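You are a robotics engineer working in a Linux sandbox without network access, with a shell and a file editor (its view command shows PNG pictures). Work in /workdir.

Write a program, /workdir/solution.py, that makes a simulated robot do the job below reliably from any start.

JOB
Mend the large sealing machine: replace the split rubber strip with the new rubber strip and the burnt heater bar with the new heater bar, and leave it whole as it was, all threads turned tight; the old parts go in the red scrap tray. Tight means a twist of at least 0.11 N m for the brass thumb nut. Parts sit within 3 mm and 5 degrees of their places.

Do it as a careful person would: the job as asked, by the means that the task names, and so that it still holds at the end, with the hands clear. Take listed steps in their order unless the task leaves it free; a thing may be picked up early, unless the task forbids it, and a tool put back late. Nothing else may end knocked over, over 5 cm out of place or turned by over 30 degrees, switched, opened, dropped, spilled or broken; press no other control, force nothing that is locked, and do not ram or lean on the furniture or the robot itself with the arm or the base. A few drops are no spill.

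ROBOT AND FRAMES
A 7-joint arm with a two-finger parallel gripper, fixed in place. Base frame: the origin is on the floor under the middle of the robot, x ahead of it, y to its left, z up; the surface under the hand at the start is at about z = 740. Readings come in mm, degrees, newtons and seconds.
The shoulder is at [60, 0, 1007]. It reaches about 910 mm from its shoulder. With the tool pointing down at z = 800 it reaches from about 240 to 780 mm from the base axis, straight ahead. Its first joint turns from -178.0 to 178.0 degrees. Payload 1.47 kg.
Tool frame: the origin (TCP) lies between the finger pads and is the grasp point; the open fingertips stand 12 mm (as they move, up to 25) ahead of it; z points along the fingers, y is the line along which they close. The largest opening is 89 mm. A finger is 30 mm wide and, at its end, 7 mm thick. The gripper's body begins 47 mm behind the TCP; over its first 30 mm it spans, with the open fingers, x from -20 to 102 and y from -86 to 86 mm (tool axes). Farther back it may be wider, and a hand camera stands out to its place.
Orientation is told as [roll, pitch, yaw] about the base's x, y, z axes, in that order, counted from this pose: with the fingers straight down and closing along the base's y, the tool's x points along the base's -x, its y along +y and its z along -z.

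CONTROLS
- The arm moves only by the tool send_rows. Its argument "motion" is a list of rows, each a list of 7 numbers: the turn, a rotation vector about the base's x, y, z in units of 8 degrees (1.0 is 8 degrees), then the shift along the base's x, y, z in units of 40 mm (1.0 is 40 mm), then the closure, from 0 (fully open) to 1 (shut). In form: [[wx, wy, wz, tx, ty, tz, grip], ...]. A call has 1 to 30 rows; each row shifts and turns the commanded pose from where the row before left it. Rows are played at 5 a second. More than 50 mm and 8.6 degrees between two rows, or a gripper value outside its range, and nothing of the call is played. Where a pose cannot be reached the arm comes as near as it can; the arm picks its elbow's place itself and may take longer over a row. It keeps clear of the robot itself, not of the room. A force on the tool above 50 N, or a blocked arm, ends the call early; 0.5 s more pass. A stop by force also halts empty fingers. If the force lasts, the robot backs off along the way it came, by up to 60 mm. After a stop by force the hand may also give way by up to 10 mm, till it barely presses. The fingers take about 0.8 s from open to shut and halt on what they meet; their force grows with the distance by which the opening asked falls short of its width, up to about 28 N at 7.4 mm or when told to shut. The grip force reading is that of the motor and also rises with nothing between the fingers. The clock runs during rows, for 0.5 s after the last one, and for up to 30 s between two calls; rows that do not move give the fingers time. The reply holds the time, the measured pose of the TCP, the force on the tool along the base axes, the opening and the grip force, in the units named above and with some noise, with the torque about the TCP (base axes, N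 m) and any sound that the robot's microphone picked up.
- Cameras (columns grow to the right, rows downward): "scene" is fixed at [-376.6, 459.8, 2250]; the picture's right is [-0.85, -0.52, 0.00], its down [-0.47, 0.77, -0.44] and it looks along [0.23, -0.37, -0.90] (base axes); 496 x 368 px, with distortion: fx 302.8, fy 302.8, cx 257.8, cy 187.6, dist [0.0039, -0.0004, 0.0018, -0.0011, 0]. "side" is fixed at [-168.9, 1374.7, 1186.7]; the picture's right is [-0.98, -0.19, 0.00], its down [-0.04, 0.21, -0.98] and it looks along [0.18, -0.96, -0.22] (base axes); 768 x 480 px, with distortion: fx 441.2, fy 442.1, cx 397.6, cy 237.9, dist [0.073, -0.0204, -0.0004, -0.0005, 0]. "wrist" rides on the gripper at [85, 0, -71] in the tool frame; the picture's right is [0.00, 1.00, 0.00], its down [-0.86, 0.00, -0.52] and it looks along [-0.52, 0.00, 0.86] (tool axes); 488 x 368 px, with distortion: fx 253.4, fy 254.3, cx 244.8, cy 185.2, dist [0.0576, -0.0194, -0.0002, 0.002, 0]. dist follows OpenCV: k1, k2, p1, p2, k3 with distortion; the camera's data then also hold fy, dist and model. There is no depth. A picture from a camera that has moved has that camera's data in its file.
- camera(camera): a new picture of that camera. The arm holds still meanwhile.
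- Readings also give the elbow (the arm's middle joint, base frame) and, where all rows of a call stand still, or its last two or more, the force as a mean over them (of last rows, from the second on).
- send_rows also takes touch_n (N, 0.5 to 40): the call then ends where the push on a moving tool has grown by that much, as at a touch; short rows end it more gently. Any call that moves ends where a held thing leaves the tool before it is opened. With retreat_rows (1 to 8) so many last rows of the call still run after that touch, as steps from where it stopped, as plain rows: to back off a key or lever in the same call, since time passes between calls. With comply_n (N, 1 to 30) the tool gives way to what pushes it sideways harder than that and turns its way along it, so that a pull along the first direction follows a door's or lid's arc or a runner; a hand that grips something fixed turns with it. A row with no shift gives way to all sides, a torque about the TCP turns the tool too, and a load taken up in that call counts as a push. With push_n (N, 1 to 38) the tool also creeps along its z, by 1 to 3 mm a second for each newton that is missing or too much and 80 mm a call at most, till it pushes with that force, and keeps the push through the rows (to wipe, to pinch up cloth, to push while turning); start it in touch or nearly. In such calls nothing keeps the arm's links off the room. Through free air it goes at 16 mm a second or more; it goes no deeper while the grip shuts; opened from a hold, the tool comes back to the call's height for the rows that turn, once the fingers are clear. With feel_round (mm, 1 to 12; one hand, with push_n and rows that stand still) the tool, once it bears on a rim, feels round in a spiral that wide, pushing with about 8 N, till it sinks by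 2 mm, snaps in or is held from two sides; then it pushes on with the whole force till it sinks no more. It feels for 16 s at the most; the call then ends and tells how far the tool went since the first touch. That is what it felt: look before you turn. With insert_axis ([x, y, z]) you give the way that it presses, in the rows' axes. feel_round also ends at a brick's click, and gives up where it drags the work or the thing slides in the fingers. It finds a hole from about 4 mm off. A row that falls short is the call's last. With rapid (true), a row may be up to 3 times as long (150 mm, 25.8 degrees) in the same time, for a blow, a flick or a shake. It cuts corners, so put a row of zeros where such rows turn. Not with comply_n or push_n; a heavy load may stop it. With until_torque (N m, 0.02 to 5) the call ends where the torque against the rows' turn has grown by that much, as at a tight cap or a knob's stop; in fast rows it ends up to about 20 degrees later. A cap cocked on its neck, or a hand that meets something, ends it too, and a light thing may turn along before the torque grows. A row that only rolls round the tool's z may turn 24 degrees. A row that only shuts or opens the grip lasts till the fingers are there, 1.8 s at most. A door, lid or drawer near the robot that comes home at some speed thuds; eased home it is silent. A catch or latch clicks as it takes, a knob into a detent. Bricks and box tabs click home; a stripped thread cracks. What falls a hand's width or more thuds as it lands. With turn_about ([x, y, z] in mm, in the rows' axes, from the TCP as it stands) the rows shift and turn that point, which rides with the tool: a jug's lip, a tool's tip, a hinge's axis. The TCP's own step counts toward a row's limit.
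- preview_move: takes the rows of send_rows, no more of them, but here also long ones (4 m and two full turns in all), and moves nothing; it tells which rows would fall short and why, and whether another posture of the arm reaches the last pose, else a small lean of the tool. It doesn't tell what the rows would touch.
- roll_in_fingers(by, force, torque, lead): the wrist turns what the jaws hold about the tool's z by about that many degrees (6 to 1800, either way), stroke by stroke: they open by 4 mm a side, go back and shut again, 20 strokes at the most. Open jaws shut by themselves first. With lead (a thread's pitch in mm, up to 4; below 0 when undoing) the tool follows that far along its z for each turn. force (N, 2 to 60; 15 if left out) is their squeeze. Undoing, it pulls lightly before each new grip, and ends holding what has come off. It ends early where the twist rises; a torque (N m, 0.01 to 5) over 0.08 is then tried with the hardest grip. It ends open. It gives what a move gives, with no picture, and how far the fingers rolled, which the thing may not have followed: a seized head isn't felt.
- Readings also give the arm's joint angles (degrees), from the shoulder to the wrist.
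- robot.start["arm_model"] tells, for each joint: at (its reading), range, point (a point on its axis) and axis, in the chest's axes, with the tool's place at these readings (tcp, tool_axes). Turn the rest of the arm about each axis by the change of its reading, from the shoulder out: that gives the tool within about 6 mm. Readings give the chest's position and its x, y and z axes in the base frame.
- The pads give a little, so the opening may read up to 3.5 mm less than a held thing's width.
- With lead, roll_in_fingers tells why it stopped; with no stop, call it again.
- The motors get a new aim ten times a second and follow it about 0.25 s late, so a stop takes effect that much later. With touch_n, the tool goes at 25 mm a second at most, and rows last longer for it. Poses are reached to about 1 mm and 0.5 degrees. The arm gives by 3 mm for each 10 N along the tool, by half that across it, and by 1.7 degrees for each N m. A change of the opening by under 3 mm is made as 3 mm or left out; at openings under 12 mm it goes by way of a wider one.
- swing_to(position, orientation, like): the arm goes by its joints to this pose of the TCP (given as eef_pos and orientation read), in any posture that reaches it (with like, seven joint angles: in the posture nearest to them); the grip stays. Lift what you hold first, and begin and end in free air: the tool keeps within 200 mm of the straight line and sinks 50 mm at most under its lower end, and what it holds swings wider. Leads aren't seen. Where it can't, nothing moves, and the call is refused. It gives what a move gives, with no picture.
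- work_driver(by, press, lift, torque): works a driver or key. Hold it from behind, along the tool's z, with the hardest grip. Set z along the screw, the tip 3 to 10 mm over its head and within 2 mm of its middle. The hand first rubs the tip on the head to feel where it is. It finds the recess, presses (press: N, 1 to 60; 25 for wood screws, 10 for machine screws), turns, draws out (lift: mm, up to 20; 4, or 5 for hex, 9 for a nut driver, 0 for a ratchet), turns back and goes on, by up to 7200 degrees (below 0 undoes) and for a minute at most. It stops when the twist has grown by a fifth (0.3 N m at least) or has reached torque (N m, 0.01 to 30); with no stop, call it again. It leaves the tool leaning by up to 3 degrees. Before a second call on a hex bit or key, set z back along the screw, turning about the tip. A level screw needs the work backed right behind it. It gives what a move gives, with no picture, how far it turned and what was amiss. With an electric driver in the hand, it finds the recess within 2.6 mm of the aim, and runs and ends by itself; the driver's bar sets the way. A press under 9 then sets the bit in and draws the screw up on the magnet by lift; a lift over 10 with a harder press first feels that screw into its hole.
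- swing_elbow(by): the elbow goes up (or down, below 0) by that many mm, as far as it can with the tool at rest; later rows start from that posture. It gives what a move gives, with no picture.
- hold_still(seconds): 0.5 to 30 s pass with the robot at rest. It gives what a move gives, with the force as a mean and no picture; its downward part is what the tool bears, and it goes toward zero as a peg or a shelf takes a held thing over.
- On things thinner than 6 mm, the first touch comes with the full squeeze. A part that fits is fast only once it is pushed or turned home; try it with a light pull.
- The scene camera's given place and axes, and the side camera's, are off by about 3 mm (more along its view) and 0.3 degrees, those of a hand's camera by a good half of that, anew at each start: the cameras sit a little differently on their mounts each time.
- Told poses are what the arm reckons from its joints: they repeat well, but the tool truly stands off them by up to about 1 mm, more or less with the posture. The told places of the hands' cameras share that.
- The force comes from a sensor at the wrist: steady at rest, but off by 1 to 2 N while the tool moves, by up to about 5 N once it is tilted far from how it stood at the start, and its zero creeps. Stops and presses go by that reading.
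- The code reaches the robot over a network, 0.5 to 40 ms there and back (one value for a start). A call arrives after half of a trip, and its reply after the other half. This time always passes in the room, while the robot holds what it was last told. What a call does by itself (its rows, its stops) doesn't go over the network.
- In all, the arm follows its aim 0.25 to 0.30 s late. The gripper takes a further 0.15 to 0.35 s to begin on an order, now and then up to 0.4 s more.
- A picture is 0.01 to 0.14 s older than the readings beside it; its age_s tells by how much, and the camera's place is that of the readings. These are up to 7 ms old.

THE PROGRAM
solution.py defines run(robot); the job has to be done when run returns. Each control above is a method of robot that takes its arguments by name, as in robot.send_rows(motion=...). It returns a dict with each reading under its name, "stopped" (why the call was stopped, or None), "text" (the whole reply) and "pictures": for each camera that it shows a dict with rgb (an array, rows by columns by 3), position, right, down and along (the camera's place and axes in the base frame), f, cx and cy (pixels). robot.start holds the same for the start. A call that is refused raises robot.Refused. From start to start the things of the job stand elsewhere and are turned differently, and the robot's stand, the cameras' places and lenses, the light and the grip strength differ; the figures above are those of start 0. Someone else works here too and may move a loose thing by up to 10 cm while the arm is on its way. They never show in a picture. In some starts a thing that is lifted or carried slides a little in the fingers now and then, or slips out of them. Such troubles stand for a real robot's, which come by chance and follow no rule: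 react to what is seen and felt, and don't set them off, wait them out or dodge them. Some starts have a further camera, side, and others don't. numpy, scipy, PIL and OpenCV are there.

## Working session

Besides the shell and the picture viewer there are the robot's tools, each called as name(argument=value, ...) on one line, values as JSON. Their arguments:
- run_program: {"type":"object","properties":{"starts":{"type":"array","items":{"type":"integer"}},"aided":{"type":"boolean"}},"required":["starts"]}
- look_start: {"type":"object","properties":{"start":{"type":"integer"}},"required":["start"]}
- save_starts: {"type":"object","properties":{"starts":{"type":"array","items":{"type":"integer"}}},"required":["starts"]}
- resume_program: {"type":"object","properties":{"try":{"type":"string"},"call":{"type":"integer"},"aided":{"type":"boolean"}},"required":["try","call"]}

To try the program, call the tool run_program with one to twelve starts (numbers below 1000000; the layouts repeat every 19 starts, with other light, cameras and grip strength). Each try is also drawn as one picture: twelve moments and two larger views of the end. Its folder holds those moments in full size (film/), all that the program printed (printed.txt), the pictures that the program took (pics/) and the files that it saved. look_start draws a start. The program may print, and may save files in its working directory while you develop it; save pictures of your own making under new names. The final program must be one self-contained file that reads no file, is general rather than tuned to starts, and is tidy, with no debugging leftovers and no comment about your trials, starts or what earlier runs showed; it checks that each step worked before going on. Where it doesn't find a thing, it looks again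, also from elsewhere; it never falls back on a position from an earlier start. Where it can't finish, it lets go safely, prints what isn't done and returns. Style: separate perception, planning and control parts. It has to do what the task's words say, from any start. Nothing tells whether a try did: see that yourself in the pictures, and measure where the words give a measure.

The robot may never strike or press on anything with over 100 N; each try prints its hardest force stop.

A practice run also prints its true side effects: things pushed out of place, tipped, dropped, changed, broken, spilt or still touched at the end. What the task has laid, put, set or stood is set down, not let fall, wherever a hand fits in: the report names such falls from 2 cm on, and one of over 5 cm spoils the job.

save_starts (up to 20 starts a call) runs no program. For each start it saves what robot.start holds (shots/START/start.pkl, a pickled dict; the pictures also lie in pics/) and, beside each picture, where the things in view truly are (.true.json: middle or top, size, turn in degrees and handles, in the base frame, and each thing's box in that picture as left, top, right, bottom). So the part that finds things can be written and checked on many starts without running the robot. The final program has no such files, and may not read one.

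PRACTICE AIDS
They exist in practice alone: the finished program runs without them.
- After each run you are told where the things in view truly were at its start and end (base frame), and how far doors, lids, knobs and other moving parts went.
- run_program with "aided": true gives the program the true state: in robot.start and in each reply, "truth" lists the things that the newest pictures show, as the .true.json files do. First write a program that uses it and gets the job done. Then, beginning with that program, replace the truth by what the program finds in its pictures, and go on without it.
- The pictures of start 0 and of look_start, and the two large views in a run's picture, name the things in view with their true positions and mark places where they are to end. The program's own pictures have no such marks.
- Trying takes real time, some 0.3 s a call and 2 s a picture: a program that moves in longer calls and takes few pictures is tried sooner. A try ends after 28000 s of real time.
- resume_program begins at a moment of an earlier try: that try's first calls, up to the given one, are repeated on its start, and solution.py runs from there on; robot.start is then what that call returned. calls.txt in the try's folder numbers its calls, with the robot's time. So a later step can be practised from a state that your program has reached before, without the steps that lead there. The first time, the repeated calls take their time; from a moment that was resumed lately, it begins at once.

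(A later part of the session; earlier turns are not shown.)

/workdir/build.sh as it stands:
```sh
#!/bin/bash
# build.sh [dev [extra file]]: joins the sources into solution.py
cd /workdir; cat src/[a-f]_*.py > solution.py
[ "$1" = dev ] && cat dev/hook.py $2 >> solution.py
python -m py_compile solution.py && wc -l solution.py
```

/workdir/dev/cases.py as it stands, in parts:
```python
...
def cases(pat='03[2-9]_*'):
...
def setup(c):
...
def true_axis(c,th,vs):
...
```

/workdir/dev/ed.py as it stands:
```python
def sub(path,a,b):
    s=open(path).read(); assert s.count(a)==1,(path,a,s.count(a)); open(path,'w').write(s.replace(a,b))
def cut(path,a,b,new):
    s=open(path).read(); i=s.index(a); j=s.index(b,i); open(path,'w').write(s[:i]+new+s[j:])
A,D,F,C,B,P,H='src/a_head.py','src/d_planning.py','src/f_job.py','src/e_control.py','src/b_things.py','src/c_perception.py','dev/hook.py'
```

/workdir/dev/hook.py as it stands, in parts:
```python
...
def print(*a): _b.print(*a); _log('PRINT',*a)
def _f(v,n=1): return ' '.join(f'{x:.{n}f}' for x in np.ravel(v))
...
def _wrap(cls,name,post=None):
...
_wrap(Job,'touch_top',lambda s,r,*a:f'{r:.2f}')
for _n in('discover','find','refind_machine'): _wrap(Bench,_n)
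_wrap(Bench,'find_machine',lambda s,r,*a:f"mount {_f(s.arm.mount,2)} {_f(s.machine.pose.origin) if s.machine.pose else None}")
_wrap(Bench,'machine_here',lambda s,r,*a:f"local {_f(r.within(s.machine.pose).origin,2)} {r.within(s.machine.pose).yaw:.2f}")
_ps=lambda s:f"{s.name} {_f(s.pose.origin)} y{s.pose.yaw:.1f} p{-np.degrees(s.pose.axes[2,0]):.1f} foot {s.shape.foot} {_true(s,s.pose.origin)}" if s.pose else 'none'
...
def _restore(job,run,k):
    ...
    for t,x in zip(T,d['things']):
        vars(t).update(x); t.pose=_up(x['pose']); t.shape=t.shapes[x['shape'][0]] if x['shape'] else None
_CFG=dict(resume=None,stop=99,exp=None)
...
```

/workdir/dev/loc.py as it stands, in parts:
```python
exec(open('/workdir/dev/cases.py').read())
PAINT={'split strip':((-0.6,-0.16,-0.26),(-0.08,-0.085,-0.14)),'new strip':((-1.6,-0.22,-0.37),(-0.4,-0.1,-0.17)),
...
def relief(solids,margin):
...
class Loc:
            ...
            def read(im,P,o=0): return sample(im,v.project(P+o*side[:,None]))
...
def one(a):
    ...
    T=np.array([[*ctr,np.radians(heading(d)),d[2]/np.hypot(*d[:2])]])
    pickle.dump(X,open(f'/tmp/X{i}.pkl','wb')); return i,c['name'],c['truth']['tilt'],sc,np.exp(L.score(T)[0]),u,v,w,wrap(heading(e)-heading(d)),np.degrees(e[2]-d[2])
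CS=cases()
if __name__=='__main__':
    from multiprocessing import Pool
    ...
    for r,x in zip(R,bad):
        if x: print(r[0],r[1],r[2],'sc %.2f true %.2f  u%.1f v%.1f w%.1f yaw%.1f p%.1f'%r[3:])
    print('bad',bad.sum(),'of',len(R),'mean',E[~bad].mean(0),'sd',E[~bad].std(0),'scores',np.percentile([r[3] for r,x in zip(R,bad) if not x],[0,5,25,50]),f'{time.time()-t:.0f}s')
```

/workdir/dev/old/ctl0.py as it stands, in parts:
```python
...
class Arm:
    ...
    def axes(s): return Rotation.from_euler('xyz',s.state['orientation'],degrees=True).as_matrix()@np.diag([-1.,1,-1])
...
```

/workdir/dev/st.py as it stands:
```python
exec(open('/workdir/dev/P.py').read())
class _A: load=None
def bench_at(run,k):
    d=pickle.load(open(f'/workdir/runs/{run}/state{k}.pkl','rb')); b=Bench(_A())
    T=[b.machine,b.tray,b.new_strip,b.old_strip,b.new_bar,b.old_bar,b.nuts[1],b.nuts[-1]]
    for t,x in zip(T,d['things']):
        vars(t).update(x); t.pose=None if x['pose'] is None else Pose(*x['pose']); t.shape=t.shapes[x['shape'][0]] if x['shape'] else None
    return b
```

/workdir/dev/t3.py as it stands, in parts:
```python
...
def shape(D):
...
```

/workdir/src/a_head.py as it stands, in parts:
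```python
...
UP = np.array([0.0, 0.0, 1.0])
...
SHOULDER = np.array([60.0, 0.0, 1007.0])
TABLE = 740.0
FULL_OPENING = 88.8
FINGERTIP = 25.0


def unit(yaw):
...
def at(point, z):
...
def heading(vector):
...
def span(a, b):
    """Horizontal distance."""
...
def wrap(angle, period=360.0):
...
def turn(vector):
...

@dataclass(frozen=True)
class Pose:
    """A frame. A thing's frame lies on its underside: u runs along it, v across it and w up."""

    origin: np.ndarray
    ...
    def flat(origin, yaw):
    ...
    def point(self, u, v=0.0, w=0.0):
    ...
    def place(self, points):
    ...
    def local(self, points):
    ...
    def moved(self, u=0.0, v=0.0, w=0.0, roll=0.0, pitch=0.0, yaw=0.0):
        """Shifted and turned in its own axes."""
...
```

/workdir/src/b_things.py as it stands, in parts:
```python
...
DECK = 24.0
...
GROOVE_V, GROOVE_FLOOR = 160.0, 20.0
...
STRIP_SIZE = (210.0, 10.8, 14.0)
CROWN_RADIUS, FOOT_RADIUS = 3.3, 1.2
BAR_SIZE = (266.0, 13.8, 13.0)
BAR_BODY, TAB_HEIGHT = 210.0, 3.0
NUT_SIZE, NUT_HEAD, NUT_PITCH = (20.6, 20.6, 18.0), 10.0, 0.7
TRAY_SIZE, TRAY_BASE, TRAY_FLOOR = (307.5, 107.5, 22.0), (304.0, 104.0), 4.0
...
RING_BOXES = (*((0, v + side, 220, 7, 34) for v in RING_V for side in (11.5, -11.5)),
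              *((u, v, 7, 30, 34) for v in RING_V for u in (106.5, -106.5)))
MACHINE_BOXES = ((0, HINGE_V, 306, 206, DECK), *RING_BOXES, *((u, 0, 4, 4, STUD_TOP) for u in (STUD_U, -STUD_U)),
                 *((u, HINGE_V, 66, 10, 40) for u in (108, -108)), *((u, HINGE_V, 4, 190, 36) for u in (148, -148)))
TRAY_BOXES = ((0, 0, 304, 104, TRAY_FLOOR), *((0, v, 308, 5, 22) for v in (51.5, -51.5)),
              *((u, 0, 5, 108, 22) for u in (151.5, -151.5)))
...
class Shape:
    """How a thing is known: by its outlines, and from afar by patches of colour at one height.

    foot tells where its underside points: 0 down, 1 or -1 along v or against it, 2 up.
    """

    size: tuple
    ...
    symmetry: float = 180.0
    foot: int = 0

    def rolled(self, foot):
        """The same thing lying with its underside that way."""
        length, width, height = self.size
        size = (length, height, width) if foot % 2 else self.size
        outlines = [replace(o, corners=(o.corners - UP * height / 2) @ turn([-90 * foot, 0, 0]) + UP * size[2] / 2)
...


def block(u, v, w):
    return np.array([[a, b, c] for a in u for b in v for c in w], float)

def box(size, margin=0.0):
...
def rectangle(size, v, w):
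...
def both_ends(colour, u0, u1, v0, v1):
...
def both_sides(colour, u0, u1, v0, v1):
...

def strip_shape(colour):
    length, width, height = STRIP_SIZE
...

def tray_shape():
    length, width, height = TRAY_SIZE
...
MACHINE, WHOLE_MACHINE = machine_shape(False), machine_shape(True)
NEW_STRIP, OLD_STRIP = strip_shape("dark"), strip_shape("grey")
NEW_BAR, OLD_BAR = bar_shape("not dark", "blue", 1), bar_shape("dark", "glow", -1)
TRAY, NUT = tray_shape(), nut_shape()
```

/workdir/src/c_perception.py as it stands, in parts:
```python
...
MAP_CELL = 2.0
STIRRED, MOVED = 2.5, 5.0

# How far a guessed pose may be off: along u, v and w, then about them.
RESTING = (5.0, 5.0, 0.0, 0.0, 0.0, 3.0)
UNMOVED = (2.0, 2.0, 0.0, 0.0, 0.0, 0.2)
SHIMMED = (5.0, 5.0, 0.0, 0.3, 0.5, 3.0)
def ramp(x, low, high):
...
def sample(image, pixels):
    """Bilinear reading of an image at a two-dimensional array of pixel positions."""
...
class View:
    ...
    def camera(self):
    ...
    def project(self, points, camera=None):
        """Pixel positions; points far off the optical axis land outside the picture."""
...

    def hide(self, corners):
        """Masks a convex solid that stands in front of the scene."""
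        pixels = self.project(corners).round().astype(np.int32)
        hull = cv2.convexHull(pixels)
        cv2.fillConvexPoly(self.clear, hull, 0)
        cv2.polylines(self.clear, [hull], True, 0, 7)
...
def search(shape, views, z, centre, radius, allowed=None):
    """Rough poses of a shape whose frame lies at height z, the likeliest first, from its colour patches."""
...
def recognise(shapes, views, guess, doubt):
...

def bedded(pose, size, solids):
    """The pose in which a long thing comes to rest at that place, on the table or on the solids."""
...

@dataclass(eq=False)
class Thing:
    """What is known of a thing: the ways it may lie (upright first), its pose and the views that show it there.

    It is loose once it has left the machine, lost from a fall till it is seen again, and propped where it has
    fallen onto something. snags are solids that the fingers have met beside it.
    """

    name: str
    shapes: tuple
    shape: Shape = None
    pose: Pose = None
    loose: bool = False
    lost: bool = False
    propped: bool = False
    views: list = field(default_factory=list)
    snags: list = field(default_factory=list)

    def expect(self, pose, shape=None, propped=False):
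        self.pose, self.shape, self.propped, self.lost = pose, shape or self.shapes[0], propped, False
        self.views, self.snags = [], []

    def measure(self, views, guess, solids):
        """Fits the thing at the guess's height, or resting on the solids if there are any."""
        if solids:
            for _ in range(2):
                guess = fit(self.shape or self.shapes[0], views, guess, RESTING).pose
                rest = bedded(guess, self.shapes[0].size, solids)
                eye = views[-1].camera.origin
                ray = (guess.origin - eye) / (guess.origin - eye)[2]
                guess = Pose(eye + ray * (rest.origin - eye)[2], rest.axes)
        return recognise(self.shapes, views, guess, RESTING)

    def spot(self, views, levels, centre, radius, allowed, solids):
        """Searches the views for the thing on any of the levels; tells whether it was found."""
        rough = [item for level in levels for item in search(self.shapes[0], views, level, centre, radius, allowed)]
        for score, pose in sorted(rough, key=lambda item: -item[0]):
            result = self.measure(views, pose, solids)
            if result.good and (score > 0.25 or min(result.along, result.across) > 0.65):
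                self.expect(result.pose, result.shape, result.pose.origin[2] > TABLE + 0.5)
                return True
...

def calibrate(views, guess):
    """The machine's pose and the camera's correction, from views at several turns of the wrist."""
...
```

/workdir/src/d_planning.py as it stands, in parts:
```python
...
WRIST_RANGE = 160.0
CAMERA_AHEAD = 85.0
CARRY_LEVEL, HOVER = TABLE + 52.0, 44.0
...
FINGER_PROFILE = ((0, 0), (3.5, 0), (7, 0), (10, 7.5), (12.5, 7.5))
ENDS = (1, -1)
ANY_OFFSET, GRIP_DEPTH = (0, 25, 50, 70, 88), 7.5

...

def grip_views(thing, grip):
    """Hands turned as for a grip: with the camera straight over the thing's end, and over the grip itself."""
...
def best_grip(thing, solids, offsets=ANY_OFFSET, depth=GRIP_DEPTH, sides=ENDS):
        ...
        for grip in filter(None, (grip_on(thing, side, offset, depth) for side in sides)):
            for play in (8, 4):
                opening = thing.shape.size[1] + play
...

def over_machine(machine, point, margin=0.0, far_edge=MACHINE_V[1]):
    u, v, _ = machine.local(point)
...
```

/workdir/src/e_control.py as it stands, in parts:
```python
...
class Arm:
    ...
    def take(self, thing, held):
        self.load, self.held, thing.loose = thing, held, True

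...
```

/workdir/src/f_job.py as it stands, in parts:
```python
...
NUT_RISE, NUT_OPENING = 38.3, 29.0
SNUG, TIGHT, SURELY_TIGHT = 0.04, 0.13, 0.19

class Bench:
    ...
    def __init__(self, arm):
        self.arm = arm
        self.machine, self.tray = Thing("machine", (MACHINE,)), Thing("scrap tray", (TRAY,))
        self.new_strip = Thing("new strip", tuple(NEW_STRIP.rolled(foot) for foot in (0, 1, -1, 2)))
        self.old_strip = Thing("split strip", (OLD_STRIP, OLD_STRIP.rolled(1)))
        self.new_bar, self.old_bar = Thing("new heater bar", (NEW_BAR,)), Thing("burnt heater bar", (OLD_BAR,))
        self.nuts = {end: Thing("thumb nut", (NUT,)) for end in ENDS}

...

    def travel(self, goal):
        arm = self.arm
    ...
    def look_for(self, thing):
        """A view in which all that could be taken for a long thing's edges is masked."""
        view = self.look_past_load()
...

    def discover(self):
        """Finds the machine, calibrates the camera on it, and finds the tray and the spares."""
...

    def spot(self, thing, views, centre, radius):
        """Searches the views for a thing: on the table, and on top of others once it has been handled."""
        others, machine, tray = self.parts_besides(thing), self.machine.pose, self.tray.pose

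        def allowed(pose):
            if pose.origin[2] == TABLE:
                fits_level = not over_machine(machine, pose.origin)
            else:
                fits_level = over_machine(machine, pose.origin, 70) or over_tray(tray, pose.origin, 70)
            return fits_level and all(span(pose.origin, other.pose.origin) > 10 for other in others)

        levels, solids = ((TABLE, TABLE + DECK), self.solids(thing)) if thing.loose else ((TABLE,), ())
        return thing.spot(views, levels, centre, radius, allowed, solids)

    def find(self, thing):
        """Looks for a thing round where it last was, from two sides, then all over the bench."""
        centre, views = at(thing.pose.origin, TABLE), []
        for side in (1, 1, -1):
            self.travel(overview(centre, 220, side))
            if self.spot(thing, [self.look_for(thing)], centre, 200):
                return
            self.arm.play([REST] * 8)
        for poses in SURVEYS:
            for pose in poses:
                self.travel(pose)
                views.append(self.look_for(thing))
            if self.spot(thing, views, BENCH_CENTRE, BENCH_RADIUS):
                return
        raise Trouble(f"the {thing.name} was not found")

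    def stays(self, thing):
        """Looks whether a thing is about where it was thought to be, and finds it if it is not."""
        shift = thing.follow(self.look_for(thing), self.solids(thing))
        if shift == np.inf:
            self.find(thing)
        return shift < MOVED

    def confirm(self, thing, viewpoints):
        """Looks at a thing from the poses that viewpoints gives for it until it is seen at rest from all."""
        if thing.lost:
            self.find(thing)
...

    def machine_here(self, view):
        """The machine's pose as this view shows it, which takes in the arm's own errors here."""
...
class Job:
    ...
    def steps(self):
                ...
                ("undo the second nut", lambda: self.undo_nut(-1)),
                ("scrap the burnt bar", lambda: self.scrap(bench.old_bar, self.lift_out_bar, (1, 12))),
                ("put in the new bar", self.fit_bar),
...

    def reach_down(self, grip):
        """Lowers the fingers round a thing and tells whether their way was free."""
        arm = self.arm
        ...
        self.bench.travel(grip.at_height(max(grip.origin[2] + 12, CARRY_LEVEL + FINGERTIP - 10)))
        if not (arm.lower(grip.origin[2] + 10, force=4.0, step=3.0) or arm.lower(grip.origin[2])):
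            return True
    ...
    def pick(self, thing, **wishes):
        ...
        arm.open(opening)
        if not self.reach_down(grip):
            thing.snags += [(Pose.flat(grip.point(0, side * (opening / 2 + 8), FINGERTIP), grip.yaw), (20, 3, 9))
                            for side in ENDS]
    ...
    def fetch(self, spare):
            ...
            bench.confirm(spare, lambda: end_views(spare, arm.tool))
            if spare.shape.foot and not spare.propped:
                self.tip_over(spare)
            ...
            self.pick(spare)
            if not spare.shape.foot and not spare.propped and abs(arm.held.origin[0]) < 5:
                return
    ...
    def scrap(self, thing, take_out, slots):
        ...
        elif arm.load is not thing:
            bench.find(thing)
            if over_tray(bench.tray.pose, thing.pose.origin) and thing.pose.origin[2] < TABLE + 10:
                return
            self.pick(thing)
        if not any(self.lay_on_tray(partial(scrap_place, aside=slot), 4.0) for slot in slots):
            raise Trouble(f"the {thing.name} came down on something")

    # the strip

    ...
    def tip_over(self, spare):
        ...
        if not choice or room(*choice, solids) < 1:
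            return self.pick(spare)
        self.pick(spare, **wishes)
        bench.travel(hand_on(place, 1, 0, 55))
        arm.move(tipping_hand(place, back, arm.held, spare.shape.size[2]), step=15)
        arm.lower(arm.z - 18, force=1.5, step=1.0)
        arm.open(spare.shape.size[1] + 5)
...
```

```bash
cd /workdir; rm -rf dev/src_031; cp -r src dev/src_031; cat > /tmp/e.py <<'EOF'
exec(open('dev/ed.py').read())
# things
sub(B,'''    foot tells where its underside points: 0 down, 1 or -1 along v or against it, 2 up.
''','''    foot tells where its underside points: 0 down, 1 or -1 along v or against it, 2 up.
    paint and tab_paint are the least and the most light, red and yellow that a long thing shows on any side.
''')
cut(B,'    foot: int = 0\n','def block(','''    foot: int = 0
    paint: tuple = None
    tab_paint: tuple = None


''')
cut(B,'def strip_shape(','def tray_shape(','''def rolled(corners, size, foot):
    """A long thing's points and its size when it lies with its underside that way."""
    length, width, height = size
    size = (length, height, width) if foot % 2 else size
    return (corners - UP * height / 2) @ turn([-90 * foot, 0, 0]) + UP * size[2] / 2, size


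def strip_shape(colour, paint, foot):
    length, width, height = STRIP_SIZE
    profile = [(side * (width / 2 - r + r * np.cos(a)), height / 2 + top * (height / 2 - r + r * np.sin(a)))
               for top, r in ((1, CROWN_RADIUS), (-1, FOOT_RADIUS)) for side in (1, -1)
               for a in np.linspace(0, np.pi / 2, 5)]
    body = np.array([[u, v, w] for u in (-length / 2, length / 2) for v, w in profile])
    corners, size = rolled(body, STRIP_SIZE, foot)
    patches = (*both_ends(colour, 0, 60, -3, 3), *both_ends(colour, 60, 102, -3, 3),
               *both_sides("not " + colour, -95, 95, 13, 19), *both_ends("not " + colour, 112, 126, -4, 4),
               *both_ends("not brass", 110, 130, -4, 4))
    return Shape(size, (Outline(corners, "glow", -1),), patches, height / 2, foot=foot, paint=paint)


def bar_shape(paint, tab_paint, foot):
    length, width, height = BAR_SIZE
    half = BODY_LENGTH / 2
    tab, size = rolled(block((half, length / 2), (-width / 2, width / 2), (0, TAB_HEIGHT)), BAR_SIZE, foot)
    outlines = (Outline(rectangle((BODY_LENGTH, size[1]), 0, size[2]), "blue"),
                *(Outline(tab * (end, 1, 1), "yellow", 1, lambda p: abs(p[:, 0]) > half + 6) for end in ENDS))
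    patches = (*both_ends("brass", 112, 131, -4, 4), *both_ends("not dark", 0, 98, -4, 4),
               *both_ends("not brass", 0, 95, -4, 4), *both_ends("not brass", 140, 150, -4, 4),
               ("not brass", 110, 134, 13, 19), ("not brass", -134, -110, -19, -13))
    return Shape(size, outlines, patches, height / 2, foot=foot, paint=paint, tab_paint=tab_paint)


''')
sub(B,'BAR_BODY, TAB_HEIGHT = 210.0, 3.0','BODY_LENGTH, TAB_HEIGHT = 210.0, 3.0')
cut(B,'NEW_STRIP, OLD_STRIP =','TRAY, NUT =','''NEW_STRIP = tuple(strip_shape("dark", BLACK_RUBBER, foot) for foot in FEET)
OLD_STRIP = tuple(strip_shape("grey", GREY_RUBBER, foot) for foot in FEET)
NEW_BAR = tuple(bar_shape(BRIGHT_METAL, BRASS, foot) for foot in FEET)
OLD_BAR = tuple(bar_shape(BURNT_METAL, BURNT_BRASS, foot) for foot in FEET)
''')
sub(B,'''

@dataclass(frozen=True)
class Outline:''','''
# Bounds on light, red and yellow, in tones relative to the table's wood.
BLACK_RUBBER = ((-1.6, -0.22, -0.37), (-0.4, -0.1, -0.17))
GREY_RUBBER = ((-0.6, -0.16, -0.26), (-0.08, -0.085, -0.14))
BRIGHT_METAL = ((-0.1, -0.2, -0.33), (0.75, -0.03, 0.1))
BURNT_METAL = ((-1.7, -0.12, -0.25), (-0.35, 0.16, -0.03))
BRASS = ((-1.0, 0.0, 0.55), (0.3, 0.14, 1.0))
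BURNT_BRASS = ((-1.5, 0.02, 0.22), (0.1, 0.22, 0.6))
FEET = (0, 1, -1, 2)


@dataclass(frozen=True)
class Outline:''')
sub(D,'ENDS = (1, -1)\n','')
sub(A,'FINGERTIP = 25.0\n','FINGERTIP = 25.0\nENDS = (1, -1)\n')
# perception
cut(P,'def bedded(','@dataclass(eq=False)','''def relief(solids, margin):
    """The heights of the solids, grown by a margin, as a function of points."""
    corner, heights = SHOULDER[:2] - 1000, np.full((2000, 2000), TABLE, np.float32)
    for pose, size in sorted(solids, key=lambda solid: solid[0].origin[2] + solid[1][2]):
        outline = pose.place(rectangle(np.add(size, 2 * margin), 0, 0))[:, :2] - corner
        cv2.fillConvexPoly(heights, cv2.convexHull(np.int32(outline.round())), pose.origin[2] + size[2])
    return lambda points: sample(heights, points[..., :2] - corner)


def along(lines, offsets):
    """Points on lines, each of which is a pair of its middle and its direction."""
    return lines[:, :1] + np.asarray(offsets, float)[:, None] * lines[:, 1:]


class Tracer:
    """Finds a long thing at any height, slope and roll, by its paint in views from several sides.

    Its paint counts for less on the decoys: solids at known places that may look like it.
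    """

    RADIUS, UNSEEN = 6.5, 0.3
    TONE_STEP = np.float32([0.15, 0.04, 0.06])

    def __init__(self, shape, views, solids, decoys):
        self.shape, self.views = shape, views
        self.floor, self.bed, self.support = (relief(solids, margin) for margin in (-1, 2, 6))
        self.maps = [self.map_of(view, decoys) for view in views]

    def map_of(self, view, decoys):
        """Each pixel's three tones, its likeness to the thing's body and its likeness to the tabs."""
        tones = np.dstack([view.tones[name] for name in ("light", "red", "yellow")])
        body, tab = (np.exp(-(((tones - np.clip(tones, *np.float32(paint))) / self.TONE_STEP) ** 2).sum(-1))
                     for paint in (self.shape.paint, self.shape.tab_paint or self.shape.paint))
        trust = np.ones_like(body)
        for corners in decoys:
            cv2.fillConvexPoly(trust, view.hull(corners), 0.5)
        layers = np.dstack([tones / self.TONE_STEP, body * trust]), cv2.blur(tab, (3, 3))
        for layer in layers:
            layer[view.clear == 0] = np.nan
        return layers

    def lay(self, lines):
        """Puts level lines to rest on what lies under them."""
        u = np.linspace(-0.5, 0.5, 20) * self.shape.size[0]
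        ground = self.bed(along(lines, u))
        slopes = (ground[:, None, 10:] - ground[:, :10, None]) / (u[10:] - u[:10, None])
        middles = (ground[:, None, 10:] - slopes * u[10:]).reshape(len(lines), -1)
        best = np.arange(len(lines)), middles.argmax(1)
        lines[:, :, 2] = np.column_stack([middles[best] + self.RADIUS, slopes.reshape(len(lines), -1)[best]])
        return lines

    def rest(self, lines):
        """How deep each line sinks into what lies under it, and how far either half hovers over it."""
        u = np.linspace(-0.5, 0.5, 60) * self.shape.size[0]
        points = along(lines, u)
        underside = points[..., 2] - self.RADIUS
        gaps = underside - self.support(points)
        sink = (self.floor(points) - underside)[:, abs(u) < BODY_LENGTH / 2].max(1)
        return np.maximum([sink, np.maximum(gaps[:, :33].min(1), gaps[:, 27:].min(1))], 0)

    def evidence(self, lines, view, body_map, tab_map):
        """The logarithm of how well one view bears each line out, along its sides and at its ends."""
        aside = np.cross(lines[:, 1], lines[:, 0] - view.camera.origin)[:, None]
        aside /= np.linalg.norm(aside, axis=-1, keepdims=True)

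        def edge(inside, outside):
            a, b = (sample(body_map, view.project(points)) for points in (inside, outside))
            return a[..., 3] * (0.2 + 0.8 * ramp(np.linalg.norm((a - b)[..., :3], axis=-1), 0.7, 2.2))

        points = along(lines, np.linspace(-96, 96, 13))
        sides = np.sqrt(np.prod([edge(points + 3.5 * way * aside, points + 10.5 * way * aside) for way in ENDS], 0))
        if self.shape.tab_paint:
            points = along(lines, (-128, -119, -110, 110, 119, 128))
            ends = np.max([sample(tab_map, view.project(points + v * aside)) for v in (-5, 0, 5)], 0)
        else:
            ends = edge(along(lines, (-101, 101)), along(lines, (-110, 110)))
        sides, ends = (np.nan_to_num(part, nan=self.UNSEEN) for part in (sides, ends.reshape(len(lines), 2, -1)))
        return np.log(sides.mean(1) + 0.04) + np.log(ends.mean(2) + 0.1).mean(1)

    def score(self, lines):
        seen = np.mean([self.evidence(lines, view, *maps) for view, maps in zip(self.views, self.maps)], 0)
        return seen + np.log(0.3 + 0.7 * np.exp(-(self.rest(lines) ** 2).sum(0) / 100))

    def find(self, guess, spread, rng):
        """The likeliest pose and its score, from 0 to about 1; the search is densest near the guess."""
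        u, v, yaw = (rng.standard_t(2, (30000, 3)) * (spread, spread, spread / 4)).T
        middles = guess.origin + np.clip(np.column_stack([u, v]), -600, 600) @ guess.axes[:, :2].T
        lines = self.lay(np.stack([middles, np.array([unit(guess.yaw + a) for a in yaw])], 1))
        scores = self.score(lines)
        for keep, scale in zip((200, 120, 80, 50, 30, 15, 8, 4, 2, 1), np.geomspace(1, 0.25, 10)):
            noise = scale * rng.normal(size=(keep, 4000 // keep, 7)) * rng.uniform(size=(keep, 4000 // keep, 7))
            noise[:, 0] = 0
            steps = noise[..., :6].reshape(keep, -1, 2, 3) * ((4, 4, 6), (0.04, 0.04, 0.12))
            tries = lines[np.argsort(-scores)[:keep], None] + steps
            tries[:, :, 1] /= np.linalg.norm(tries[:, :, 1], axis=-1, keepdims=True)
            tries[:, :, 0] += 70 * noise[..., 6:] * tries[:, :, 1]
            results = self.score(tries.reshape(-1, 2, 3)).reshape(keep, -1)
            lines, scores = tries[np.arange(keep), results.argmax(1)], results.max(1)
        line = np.average(tries[0], 0, np.exp((results[0] - scores[0]) / 0.04))
        line[0] -= UP * LIT_TOP
        middle = Pose.flat(line[0] + UP * min(self.rest(line[None])[0, 0], 4), heading(line[1]))
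        return np.exp(scores[0]), middle.moved(pitch=-np.degrees(np.arcsin(line[1, 2]))).moved(w=-self.RADIUS)


''')
cut(P,'@dataclass(eq=False)','def calibrate(','''@dataclass(eq=False)
class Thing:
    """What is known of a thing: the ways it may lie (upright first), its pose and the views that show it there.

    It is loose once it has left its first place and lost from a fall till it is seen again. After a fall it is
    rough: its pose is known only to some millimetres, and its roll not at all. snags are solids that the fingers
    have met beside it.
    """

    name: str
    shapes: tuple
    shape: Shape = None
    pose: Pose = None
    loose: bool = False
    lost: bool = False
    rough: bool = False
    views: list = field(default_factory=list)
    snags: list = field(default_factory=list)

    def expect(self, pose, shape=None, rough=False):
        self.pose, self.shape, self.rough, self.lost = pose, shape or self.shapes[0], rough, False
        self.views, self.snags = [], []

    def spot(self, views, level, centre, radius, allowed):
        """Searches the views for the thing, lying flat at that level; tells whether it was found."""
        for score, pose in search(self.shapes[0], views, level, centre, radius, allowed):
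            result = recognise(self.shapes, views, pose, RESTING)
            if result.good and (score > 0.25 or min(result.along, result.across) > 0.65):
                self.expect(result.pose, result.shape)
                return True
        return False

    def follow(self, view):
        """Takes in a new view and tells how far the thing is from where it was thought to be.

        A shift along the thing counts for less, as not every view shows its ends.
        """
        result = recognise(self.shapes, [view], self.pose, RESTING)
        if not result.good:
            return np.inf
        ends = np.outer((0.5, -0.5), (self.shape.size[0], 0, 0))
        shift = (abs(self.pose.local(result.pose.place(ends)) - ends) * (0.3, 1, 0)).max()
        self.views = self.views[-5:] + [view] if shift < STIRRED else [view]
        result = recognise(self.shapes, self.views, result.pose, RESTING)
        self.pose, self.shape = result.pose, result.shape
        return shift


''')
sub(P,'''    def hide(self, corners):
        """Masks a convex solid that stands in front of the scene."""
        pixels = self.project(corners).round().astype(np.int32)
        hull = cv2.convexHull(pixels)
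''','''    def hull(self, corners):
        return cv2.convexHull(self.project(corners).round().astype(np.int32))

    def hide(self, corners):
        """Masks a convex solid that stands in front of the scene."""
        hull = self.hull(corners)
''')
sub(P,'STIRRED, MOVED = 2.5, 5.0\n','''STIRRED, MOVED = 2.5, 5.0

# A long thing's lit top shows better than its sides, which makes it seem that much higher.
LIT_TOP = 2.0
''')
# job
cut(F,'        self.new_strip = Thing(','        self.nuts =','''        self.new_strip, self.old_strip = Thing("new strip", NEW_STRIP), Thing("split strip", OLD_STRIP)
        self.new_bar, self.old_bar = Thing("new heater bar", NEW_BAR), Thing("burnt heater bar", OLD_BAR)
''')
sub(F,'''    def travel(self, goal):''','''    def decoys(self, thing):
        """The corners of all that could be taken for a long thing, or for its edges."""
        solids = [(part.pose, part.shape.size) for part in self.parts_besides(thing)]
        solids += [(self.machine.pose.moved(u, v, DECK), (length, width, top - DECK))
                   for u, v, length, width, top in RING_BOXES + SEAT_BOXES]
        return [pose.place(box(size)) for pose, size in solids]

    def travel(self, goal):''')
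sub(B,'TRAY_BOXES = (','SEAT_BOXES = ((0, GROOVE_V, 212, 11, DECK), (0, 0, 268, 15, DECK))\nTRAY_BOXES = (')
cut(F,'''        """A view in which all that could''','    def discover(','''        """A view with the decoys masked."""
        view = self.look_past_load()
        if thing.shape is not NUT:
            for corners in self.decoys(thing):
                view.hide(corners)
        return view

''')
EOF
python /tmp/e.py; cat > dev/loc2.py <<'EOF'
exec(open('/workdir/dev/cases.py').read())
def one(a):
    i,sel=a; c=CS[i]; b,th,vs=setup(c); ctr,d=true_axis(c,th,vs); T=Tracer(th.shapes[0],[vs[j] for j in sel],b.solids(th),b.decoys(th))
    sc,p=T.find(Pose.flat(c['c'],th.pose.yaw),40,np.random.default_rng(SEED)); m=p.point(0,0,6.5); e=p.axes[:,0]*np.sign(p.axes[:,0]@d); u,v,w=Pose.flat(ctr,heading(d)).local(m)
    pickle.dump(np.array([*m,np.radians(heading(e)),e[2]]),open(f'/tmp/X{i}.pkl','wb'))
    return i,c['name'],c['truth']['tilt'],sc,np.exp(T.score(np.array([[ctr,d]]))[0]),u,v,w,wrap(heading(e)-heading(d)),np.degrees(e[2]-d[2])
CS=cases(); SEED=0
if __name__=='__main__':
    from multiprocessing import Pool
    import time; t=time.time(); cv2.setNumThreads(1); sel=eval(sys.argv[1]); tol=eval(sys.argv[2])
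    with Pool(2) as p: R=p.map(one,[(i,sel) for i in range(len(CS)) if i!=44])
    E=np.array([r[5:] for r in R]); bad=(abs(E)>tol).any(1)
    for r,x in zip(R,bad):
        if x: print(r[0],r[1],r[2],'sc %.2f true %.2f  u%.1f v%.1f w%.1f yaw%.1f p%.1f'%r[3:])
    print('bad',bad.sum(),'of',len(R),'mean',E[~bad].mean(0),'sd',E[~bad].std(0),'scores',np.percentile([r[3] for r,x in zip(R,bad) if not x],[0,5,25,50]),f'{time.time()-t:.0f}s')
EOF
sed -i "s/vars(t).update(x); t.pose=None/x.pop('propped',0); vars(t).update(x); t.pose=None/" dev/st.py
OMP_NUM_THREADS=1 python dev/loc2.py "(2,3)" "(9,3.2,4.2,2,13)"; OMP_NUM_THREADS=1 python dev/loc2.py "(0,1)" "(40,15,20,8,20)"
```

```text
7 burnt heater bar 1 sc 0.79 true 0.59  u2.5 v0.3 w6.9 yaw-0.2 p-0.1
8 burnt heater bar 19 sc 0.70 true 0.34  u3.6 v-2.3 w6.6 yaw0.3 p-0.2
10 burnt heater bar 123 sc 0.48 true 0.04  u0.3 v-3.2 w7.3 yaw-0.9 p-8.9
27 burnt heater bar 145 sc 0.73 true 0.44  u6.0 v2.3 w5.3 yaw0.4 p-1.5
40 split strip 90 sc 1.03 true 0.91  u-3.7 v-1.8 w4.3 yaw-2.0 p2.7
47 burnt heater bar 69 sc 0.40 true 0.03  u3.3 v-3.4 w4.4 yaw-0.7 p-11.2
72 new heater bar 152 sc 0.71 true 0.42  u-2.9 v-2.7 w4.7 yaw0.4 p1.7
75 new heater bar 180 sc 0.98 true 0.96  u2.5 v0.7 w4.3 yaw-0.3 p-2.2
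bad 8 of 75 mean [ 0.1   0.18  1.34 -0.02  0.11] sd [1.86 1.02 1.44 0.49 2.27] scores [0.5  0.61 0.86 0.99] 100s
9 burnt heater bar 101 sc 0.19 true 0.03  u-9.4 v-386.6 w-15.2 yaw-10.2 p-5.9
21 new strip 0 sc 0.28 true 0.25  u-64.0 v-109.4 w19.0 yaw-6.2 p1.9
33 new heater bar 0 sc 0.46 true 0.35  u-14.2 v-93.5 w-5.7 yaw-11.9 p-3.1
47 burnt heater bar 69 sc 0.23 true 0.03  u56.3 v7.0 w-5.3 yaw18.4 p-9.3
67 burnt heater bar 90 sc 0.22 true 0.18  u-172.1 v-336.3 w-27.8 yaw7.8 p5.1
68 burnt heater bar 89 sc 0.21 true 0.15  u-145.4 v-291.6 w-31.0 yaw-1.1 p5.9
bad 6 of 75 mean [ 0.7   0.19  1.23 -0.07 -0.88] sd [4.37 2.22 3.09 1.37 4.38] scores [0.2  0.33 0.45 0.54] 99s
```

```bash
cd /workdir; cat > /tmp/e.py <<'EOF'
exec(open('dev/ed.py').read())
sub(P,'''        line = np.average(tries[0], 0, np.exp((results[0] - scores[0]) / 0.04))
        line[0] -= UP * LIT_TOP
        middle = Pose.flat(line[0] + UP * min(self.rest(line[None])[0, 0], 4), heading(line[1]))
        return np.exp(scores[0]), middle.moved(pitch=-np.degrees(np.arcsin(line[1, 2]))).moved(w=-self.RADIUS)
''','''        middle, direction = np.average(tries[0], 0, np.exp((results[0] - scores[0]) / 0.04))
        pose = Pose.flat(middle - UP * LIT_TOP, heading(direction)).moved(pitch=-np.degrees(np.arcsin(direction[2])))
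        return np.exp(scores[0]), pose.moved(w=-self.RADIUS)
''')
sub(P,'''        self.views, self.snags = [], []

    def spot''','''        self.views = []

    def spot''')
sub(C,'self.load, self.held, thing.loose = thing, held, True','self.load, self.held = thing, held\n        thing.loose, thing.snags = True, []')
sub(D,'CAMERA_AHEAD = 85.0','CAMERA_AHEAD, CAMERA_BACK = 85.0, 71.0')
sub(D,'def grip_views(','''def side_views(pose, height, tool):
    """Hands that show a whole long thing from either side, with the camera that high; the nearer turn first."""
    centre = at(pose.origin, TABLE + DECK + height - CAMERA_BACK)
    hands = [viewpoint(centre + (CAMERA_AHEAD - 0.3 * height) * unit(yaw), yaw)
             for yaw in (pose.yaw + 90, pose.yaw - 90)]
    return sorted(hands, key=lambda other: abs(yaw_of(other) - yaw_of(tool)))


def grip_views(''')
sub(D,'for play in (8, 4):','for play in (14, 9, 5) if thing.rough else (8, 4):')
cut(F,'    def spot(self','    def machine_here(','''    def spot(self, thing, views, centre, radius):
        """Searches the views for a thing that lies flat: a nut on the machine's deck, all else on the table."""
        others, machine, on_deck = self.parts_besides(thing), self.machine.pose, thing.shape is NUT

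        def allowed(pose):
            return (over_machine(machine, pose.origin) == on_deck
                    and all(span(pose.origin, other.pose.origin) > 10 for other in others))

        return thing.spot(views, machine.origin[2] + DECK if on_deck else TABLE, centre, radius, allowed)

    def find(self, thing):
        """Looks for a thing round where it last was, from two sides, then all over the bench."""
        if thing.loose and thing.shape.paint:
            return self.trace(thing)
        centre, views = at(thing.pose.origin, TABLE), []
        for side in (1, 1, -1):
            self.travel(overview(centre, 220, side))
            if self.spot(thing, [self.look_for(thing)], centre, 200):
                return
            self.arm.play([REST] * 8)
        for poses in SURVEYS:
            for pose in poses:
                self.travel(pose)
                views.append(self.look_for(thing))
            if self.spot(thing, views, BENCH_CENTRE, BENCH_RADIUS):
                return
        raise Trouble(f"the {thing.name} was not found")

    def trace(self, thing):
        """Finds a long thing that has fallen: from afar, where it was lost or elsewhere, and then from near."""
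        def look(guess, height, spread):
            views = [self.look_from(tool) for tool in side_views(guess, height, self.arm.tool)]
            return Tracer(thing.shape, views, self.solids(thing), self.decoys(thing)).find(guess, spread, self.rng)

        last = Pose.flat(thing.pose.origin, thing.pose.yaw)
        places = (last, last.moved(yaw=90), self.machine.pose.moved(v=GROOVE_V), self.tray.pose)
        for place, spread in zip(places, (40, 100, 100, 100)):
            score, pose = look(place, 300, spread)
            for _ in range(3):
                if score < FAINT:
                    break
                rough = Pose.flat(pose.origin, pose.yaw)
                score, pose = look(rough, 180, 15)
                if score > CLEAR and span(pose.origin, rough.origin) < 25 and abs(wrap(pose.yaw - rough.yaw, 180)) < 10:
                    return thing.expect(pose, rough=True)
        raise Trouble(f"the {thing.name} was not found")

    def stays(self, thing, tool):
        """Looks whether a thing is about where it was thought to be, and finds it if it is not."""
        self.travel(tool)
        shift = thing.follow(self.look_for(thing))
        if shift == np.inf:
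            self.find(thing)
        return shift < MOVED

    def confirm(self, thing, viewpoints):
        """Looks at a thing from the poses that viewpoints gives for it until it is seen at rest from all."""
        if thing.lost:
            self.find(thing)
        for _ in range(4):
            if thing.rough or all(self.stays(thing, tool) for tool in viewpoints()):
                return
        raise Trouble(f"the {thing.name} was not seen at rest")

''')
sub(F,'        self.arm = arm\n','        self.arm, self.rng = arm, np.random.default_rng(0)\n')
sub(F,'SNUG, TIGHT,','FAINT, CLEAR = 0.2, 0.37\nSNUG, TIGHT,')
sub(F,'''    def reach_down(self, grip):
        """Lowers the fingers round a thing and tells whether their way was free."""''','''    def reach_down(self, grip, deeper=0.0):
        """Lowers the fingers round a thing, that much deeper if they can, and tells whether their way was free."""''')
sub(F,'or arm.lower(grip.origin[2])):','or arm.lower(grip.origin[2] - deeper)):')
sub(F,'''        if not self.reach_down(grip):
            thing.snags''','''        if not self.reach_down(grip, deeper=3.0 * thing.rough):
            thing.lost = thing.rough
            thing.snags''')
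sub(F,'''            if spare.shape.foot and not spare.propped:''','''            if spare.shape.foot and not spare.rough:''')
sub(F,'if not spare.shape.foot and not spare.propped and abs','if not spare.shape.foot and not spare.rough and abs')
sub(F,'''        self.pick(spare, **wishes)
''','''        self.pick(spare, **wishes)
        if spare.rough:
            return
''')
sub(F,'''            return self.pick(spare)
        self.pick(spare, **wishes)
        if spare.rough:
            return
''','''            return self.pick(spare)
        self.pick(spare, **wishes)
        if spare.rough:
            return None
''') if 0 else None
cut(F,'''            bench.find(thing)
            if over_tray(bench.tray.pose, thing''','''        if not any(self.lay_on_tray''','''            bench.find(thing)
            if lies_in(bench.tray.pose, thing):
                grip, solids = best_grip(thing, bench.solids(thing)), bench.solids(thing) + thing.snags
                slot = scrap_place(bench.tray.pose, bench.machine.pose, slots[0])
                if abs(slot.local(ends_of(thing))[:, 1]).max() < 9 or not grip or room(*grip, solids) < 1:
                    return
            self.pick(thing)
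''')
sub(F,'self.lift_out_bar, (1, 12))','self.lift_out_bar, (1, 14, 28, -14, -28))')
sub(D,'def over_machine(','''def ends_of(thing):
    return thing.pose.place(np.outer((0.5, -0.5), (thing.shape.size[0], 0, 0)))


def lies_in(tray, thing):
    return all(over_tray(tray, end, -2) and end[2] < tray.origin[2] + TRAY_SIZE[2] - 8 for end in ends_of(thing))


def over_machine(''')
sub(H,"for _n in('discover','find','refind_machine'): _wrap(Bench,_n)","for _n in('discover','find','refind_machine'): _wrap(Bench,_n)\n_wrap(Tracer,'find',lambda s,r,*a:f'{r[0]:.2f} {_f(r[1].point(0,0,6.5))} y{r[1].yaw:.1f} p{np.degrees(r[1].axes[2,0]):.1f}'); _wrap(Bench,'trace',lambda s,r,*a:_ps(a[0]))")
sub(H,"vars(t).update(x); t.pose=_up","x.pop('propped',0); vars(t).update(x); t.pose=_up")
EOF
python /tmp/e.py; python - <<'EOF'
exec(open('dev/st.py').read())
seen={}
for f in sorted(glob.glob('runs/0[23]*/state1.pkl')):
    run=f.split('/')[1]; k=int(run.split('start')[1])%19
    try: seen[k]=bench_at(run,1)
    except Exception as e: pass
for k,b in sorted(seen.items()):
    M,T=b.machine.pose,b.tray.pose; S=[(M.moved(u,v),s) for u,v,*s in MACHINE_BOXES]; fr,away=tray_frame(T,M)
    print(k,[round(clearance(fr.moved(u,26*away,22,yaw=90*away).place(block(np.linspace(-133,133,60),(-7,7),(0,))),[(p,(s[0],s[1],99)) for p,s in S])) for u in (70,35,0,-35,-70,105)],'r',round(span(staging_place(T,M).origin,SHOULDER)))
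EOF
```

```text
0 [38, 12, 12, 13, 14, 73] r 618
1 [41, 15, 17, 20, 23, 76] r 618
2 [42, 51, 60, 69, 78, 46] r 469
3 [43, 40, 43, 46, 49, 78] r 602
4 [97, 105, 112, 120, 128, 89] r 558
5 [51, 30, 34, 38, 41, 86] r 556
7 [57, 22, 22, 24, 25, 92] r 615
8 [131, 131, 131, 131, 131, 131] r 560
9 [21, 30, 38, 47, 55, 13] r 618
10 [43, 56, 68, 80, 92, 31] r 504
11 [91, 86, 81, 77, 72, 116] r 567
14 [28, 35, 46, 56, 67, 52] r 649
16 [115, 121, 126, 132, 138, 109] r 584
```

```bash
cd /workdir && ls && ls dev src && wc -l src/* && cat build.sh
```

```text
__pycache__
build.sh
dev
pics
runs
shots
solution.py
src
start0
dev:
P.py
__pycache__
a.png
b.png
cal.pkl
cases.py
col.py
collect.py
crop.py
drop.py
ds.py
ed.py
exp.py
hook.py
lib0.py
loc.py
loc2.py
m_scene.png
m_side.png
m_wrist.png
mont.py
old
showloc.py
src_021
src_031
st.py
t1.py
t2.py
t3.py
t4.py
t5.py
t6.py
t7.py
t8.py
tile.py
tr.py

src:
__pycache__
a_head.py
b_things.py
c_perception.py
d_planning.py
e_control.py
f_job.py
      0 src/__pycache__
    107 src/a_head.py
    161 src/b_things.py
    432 src/c_perception.py
    246 src/d_planning.py
    145 src/e_control.py
    668 src/f_job.py
   1759 totalwc: src/__pycache__: Is a directory
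```

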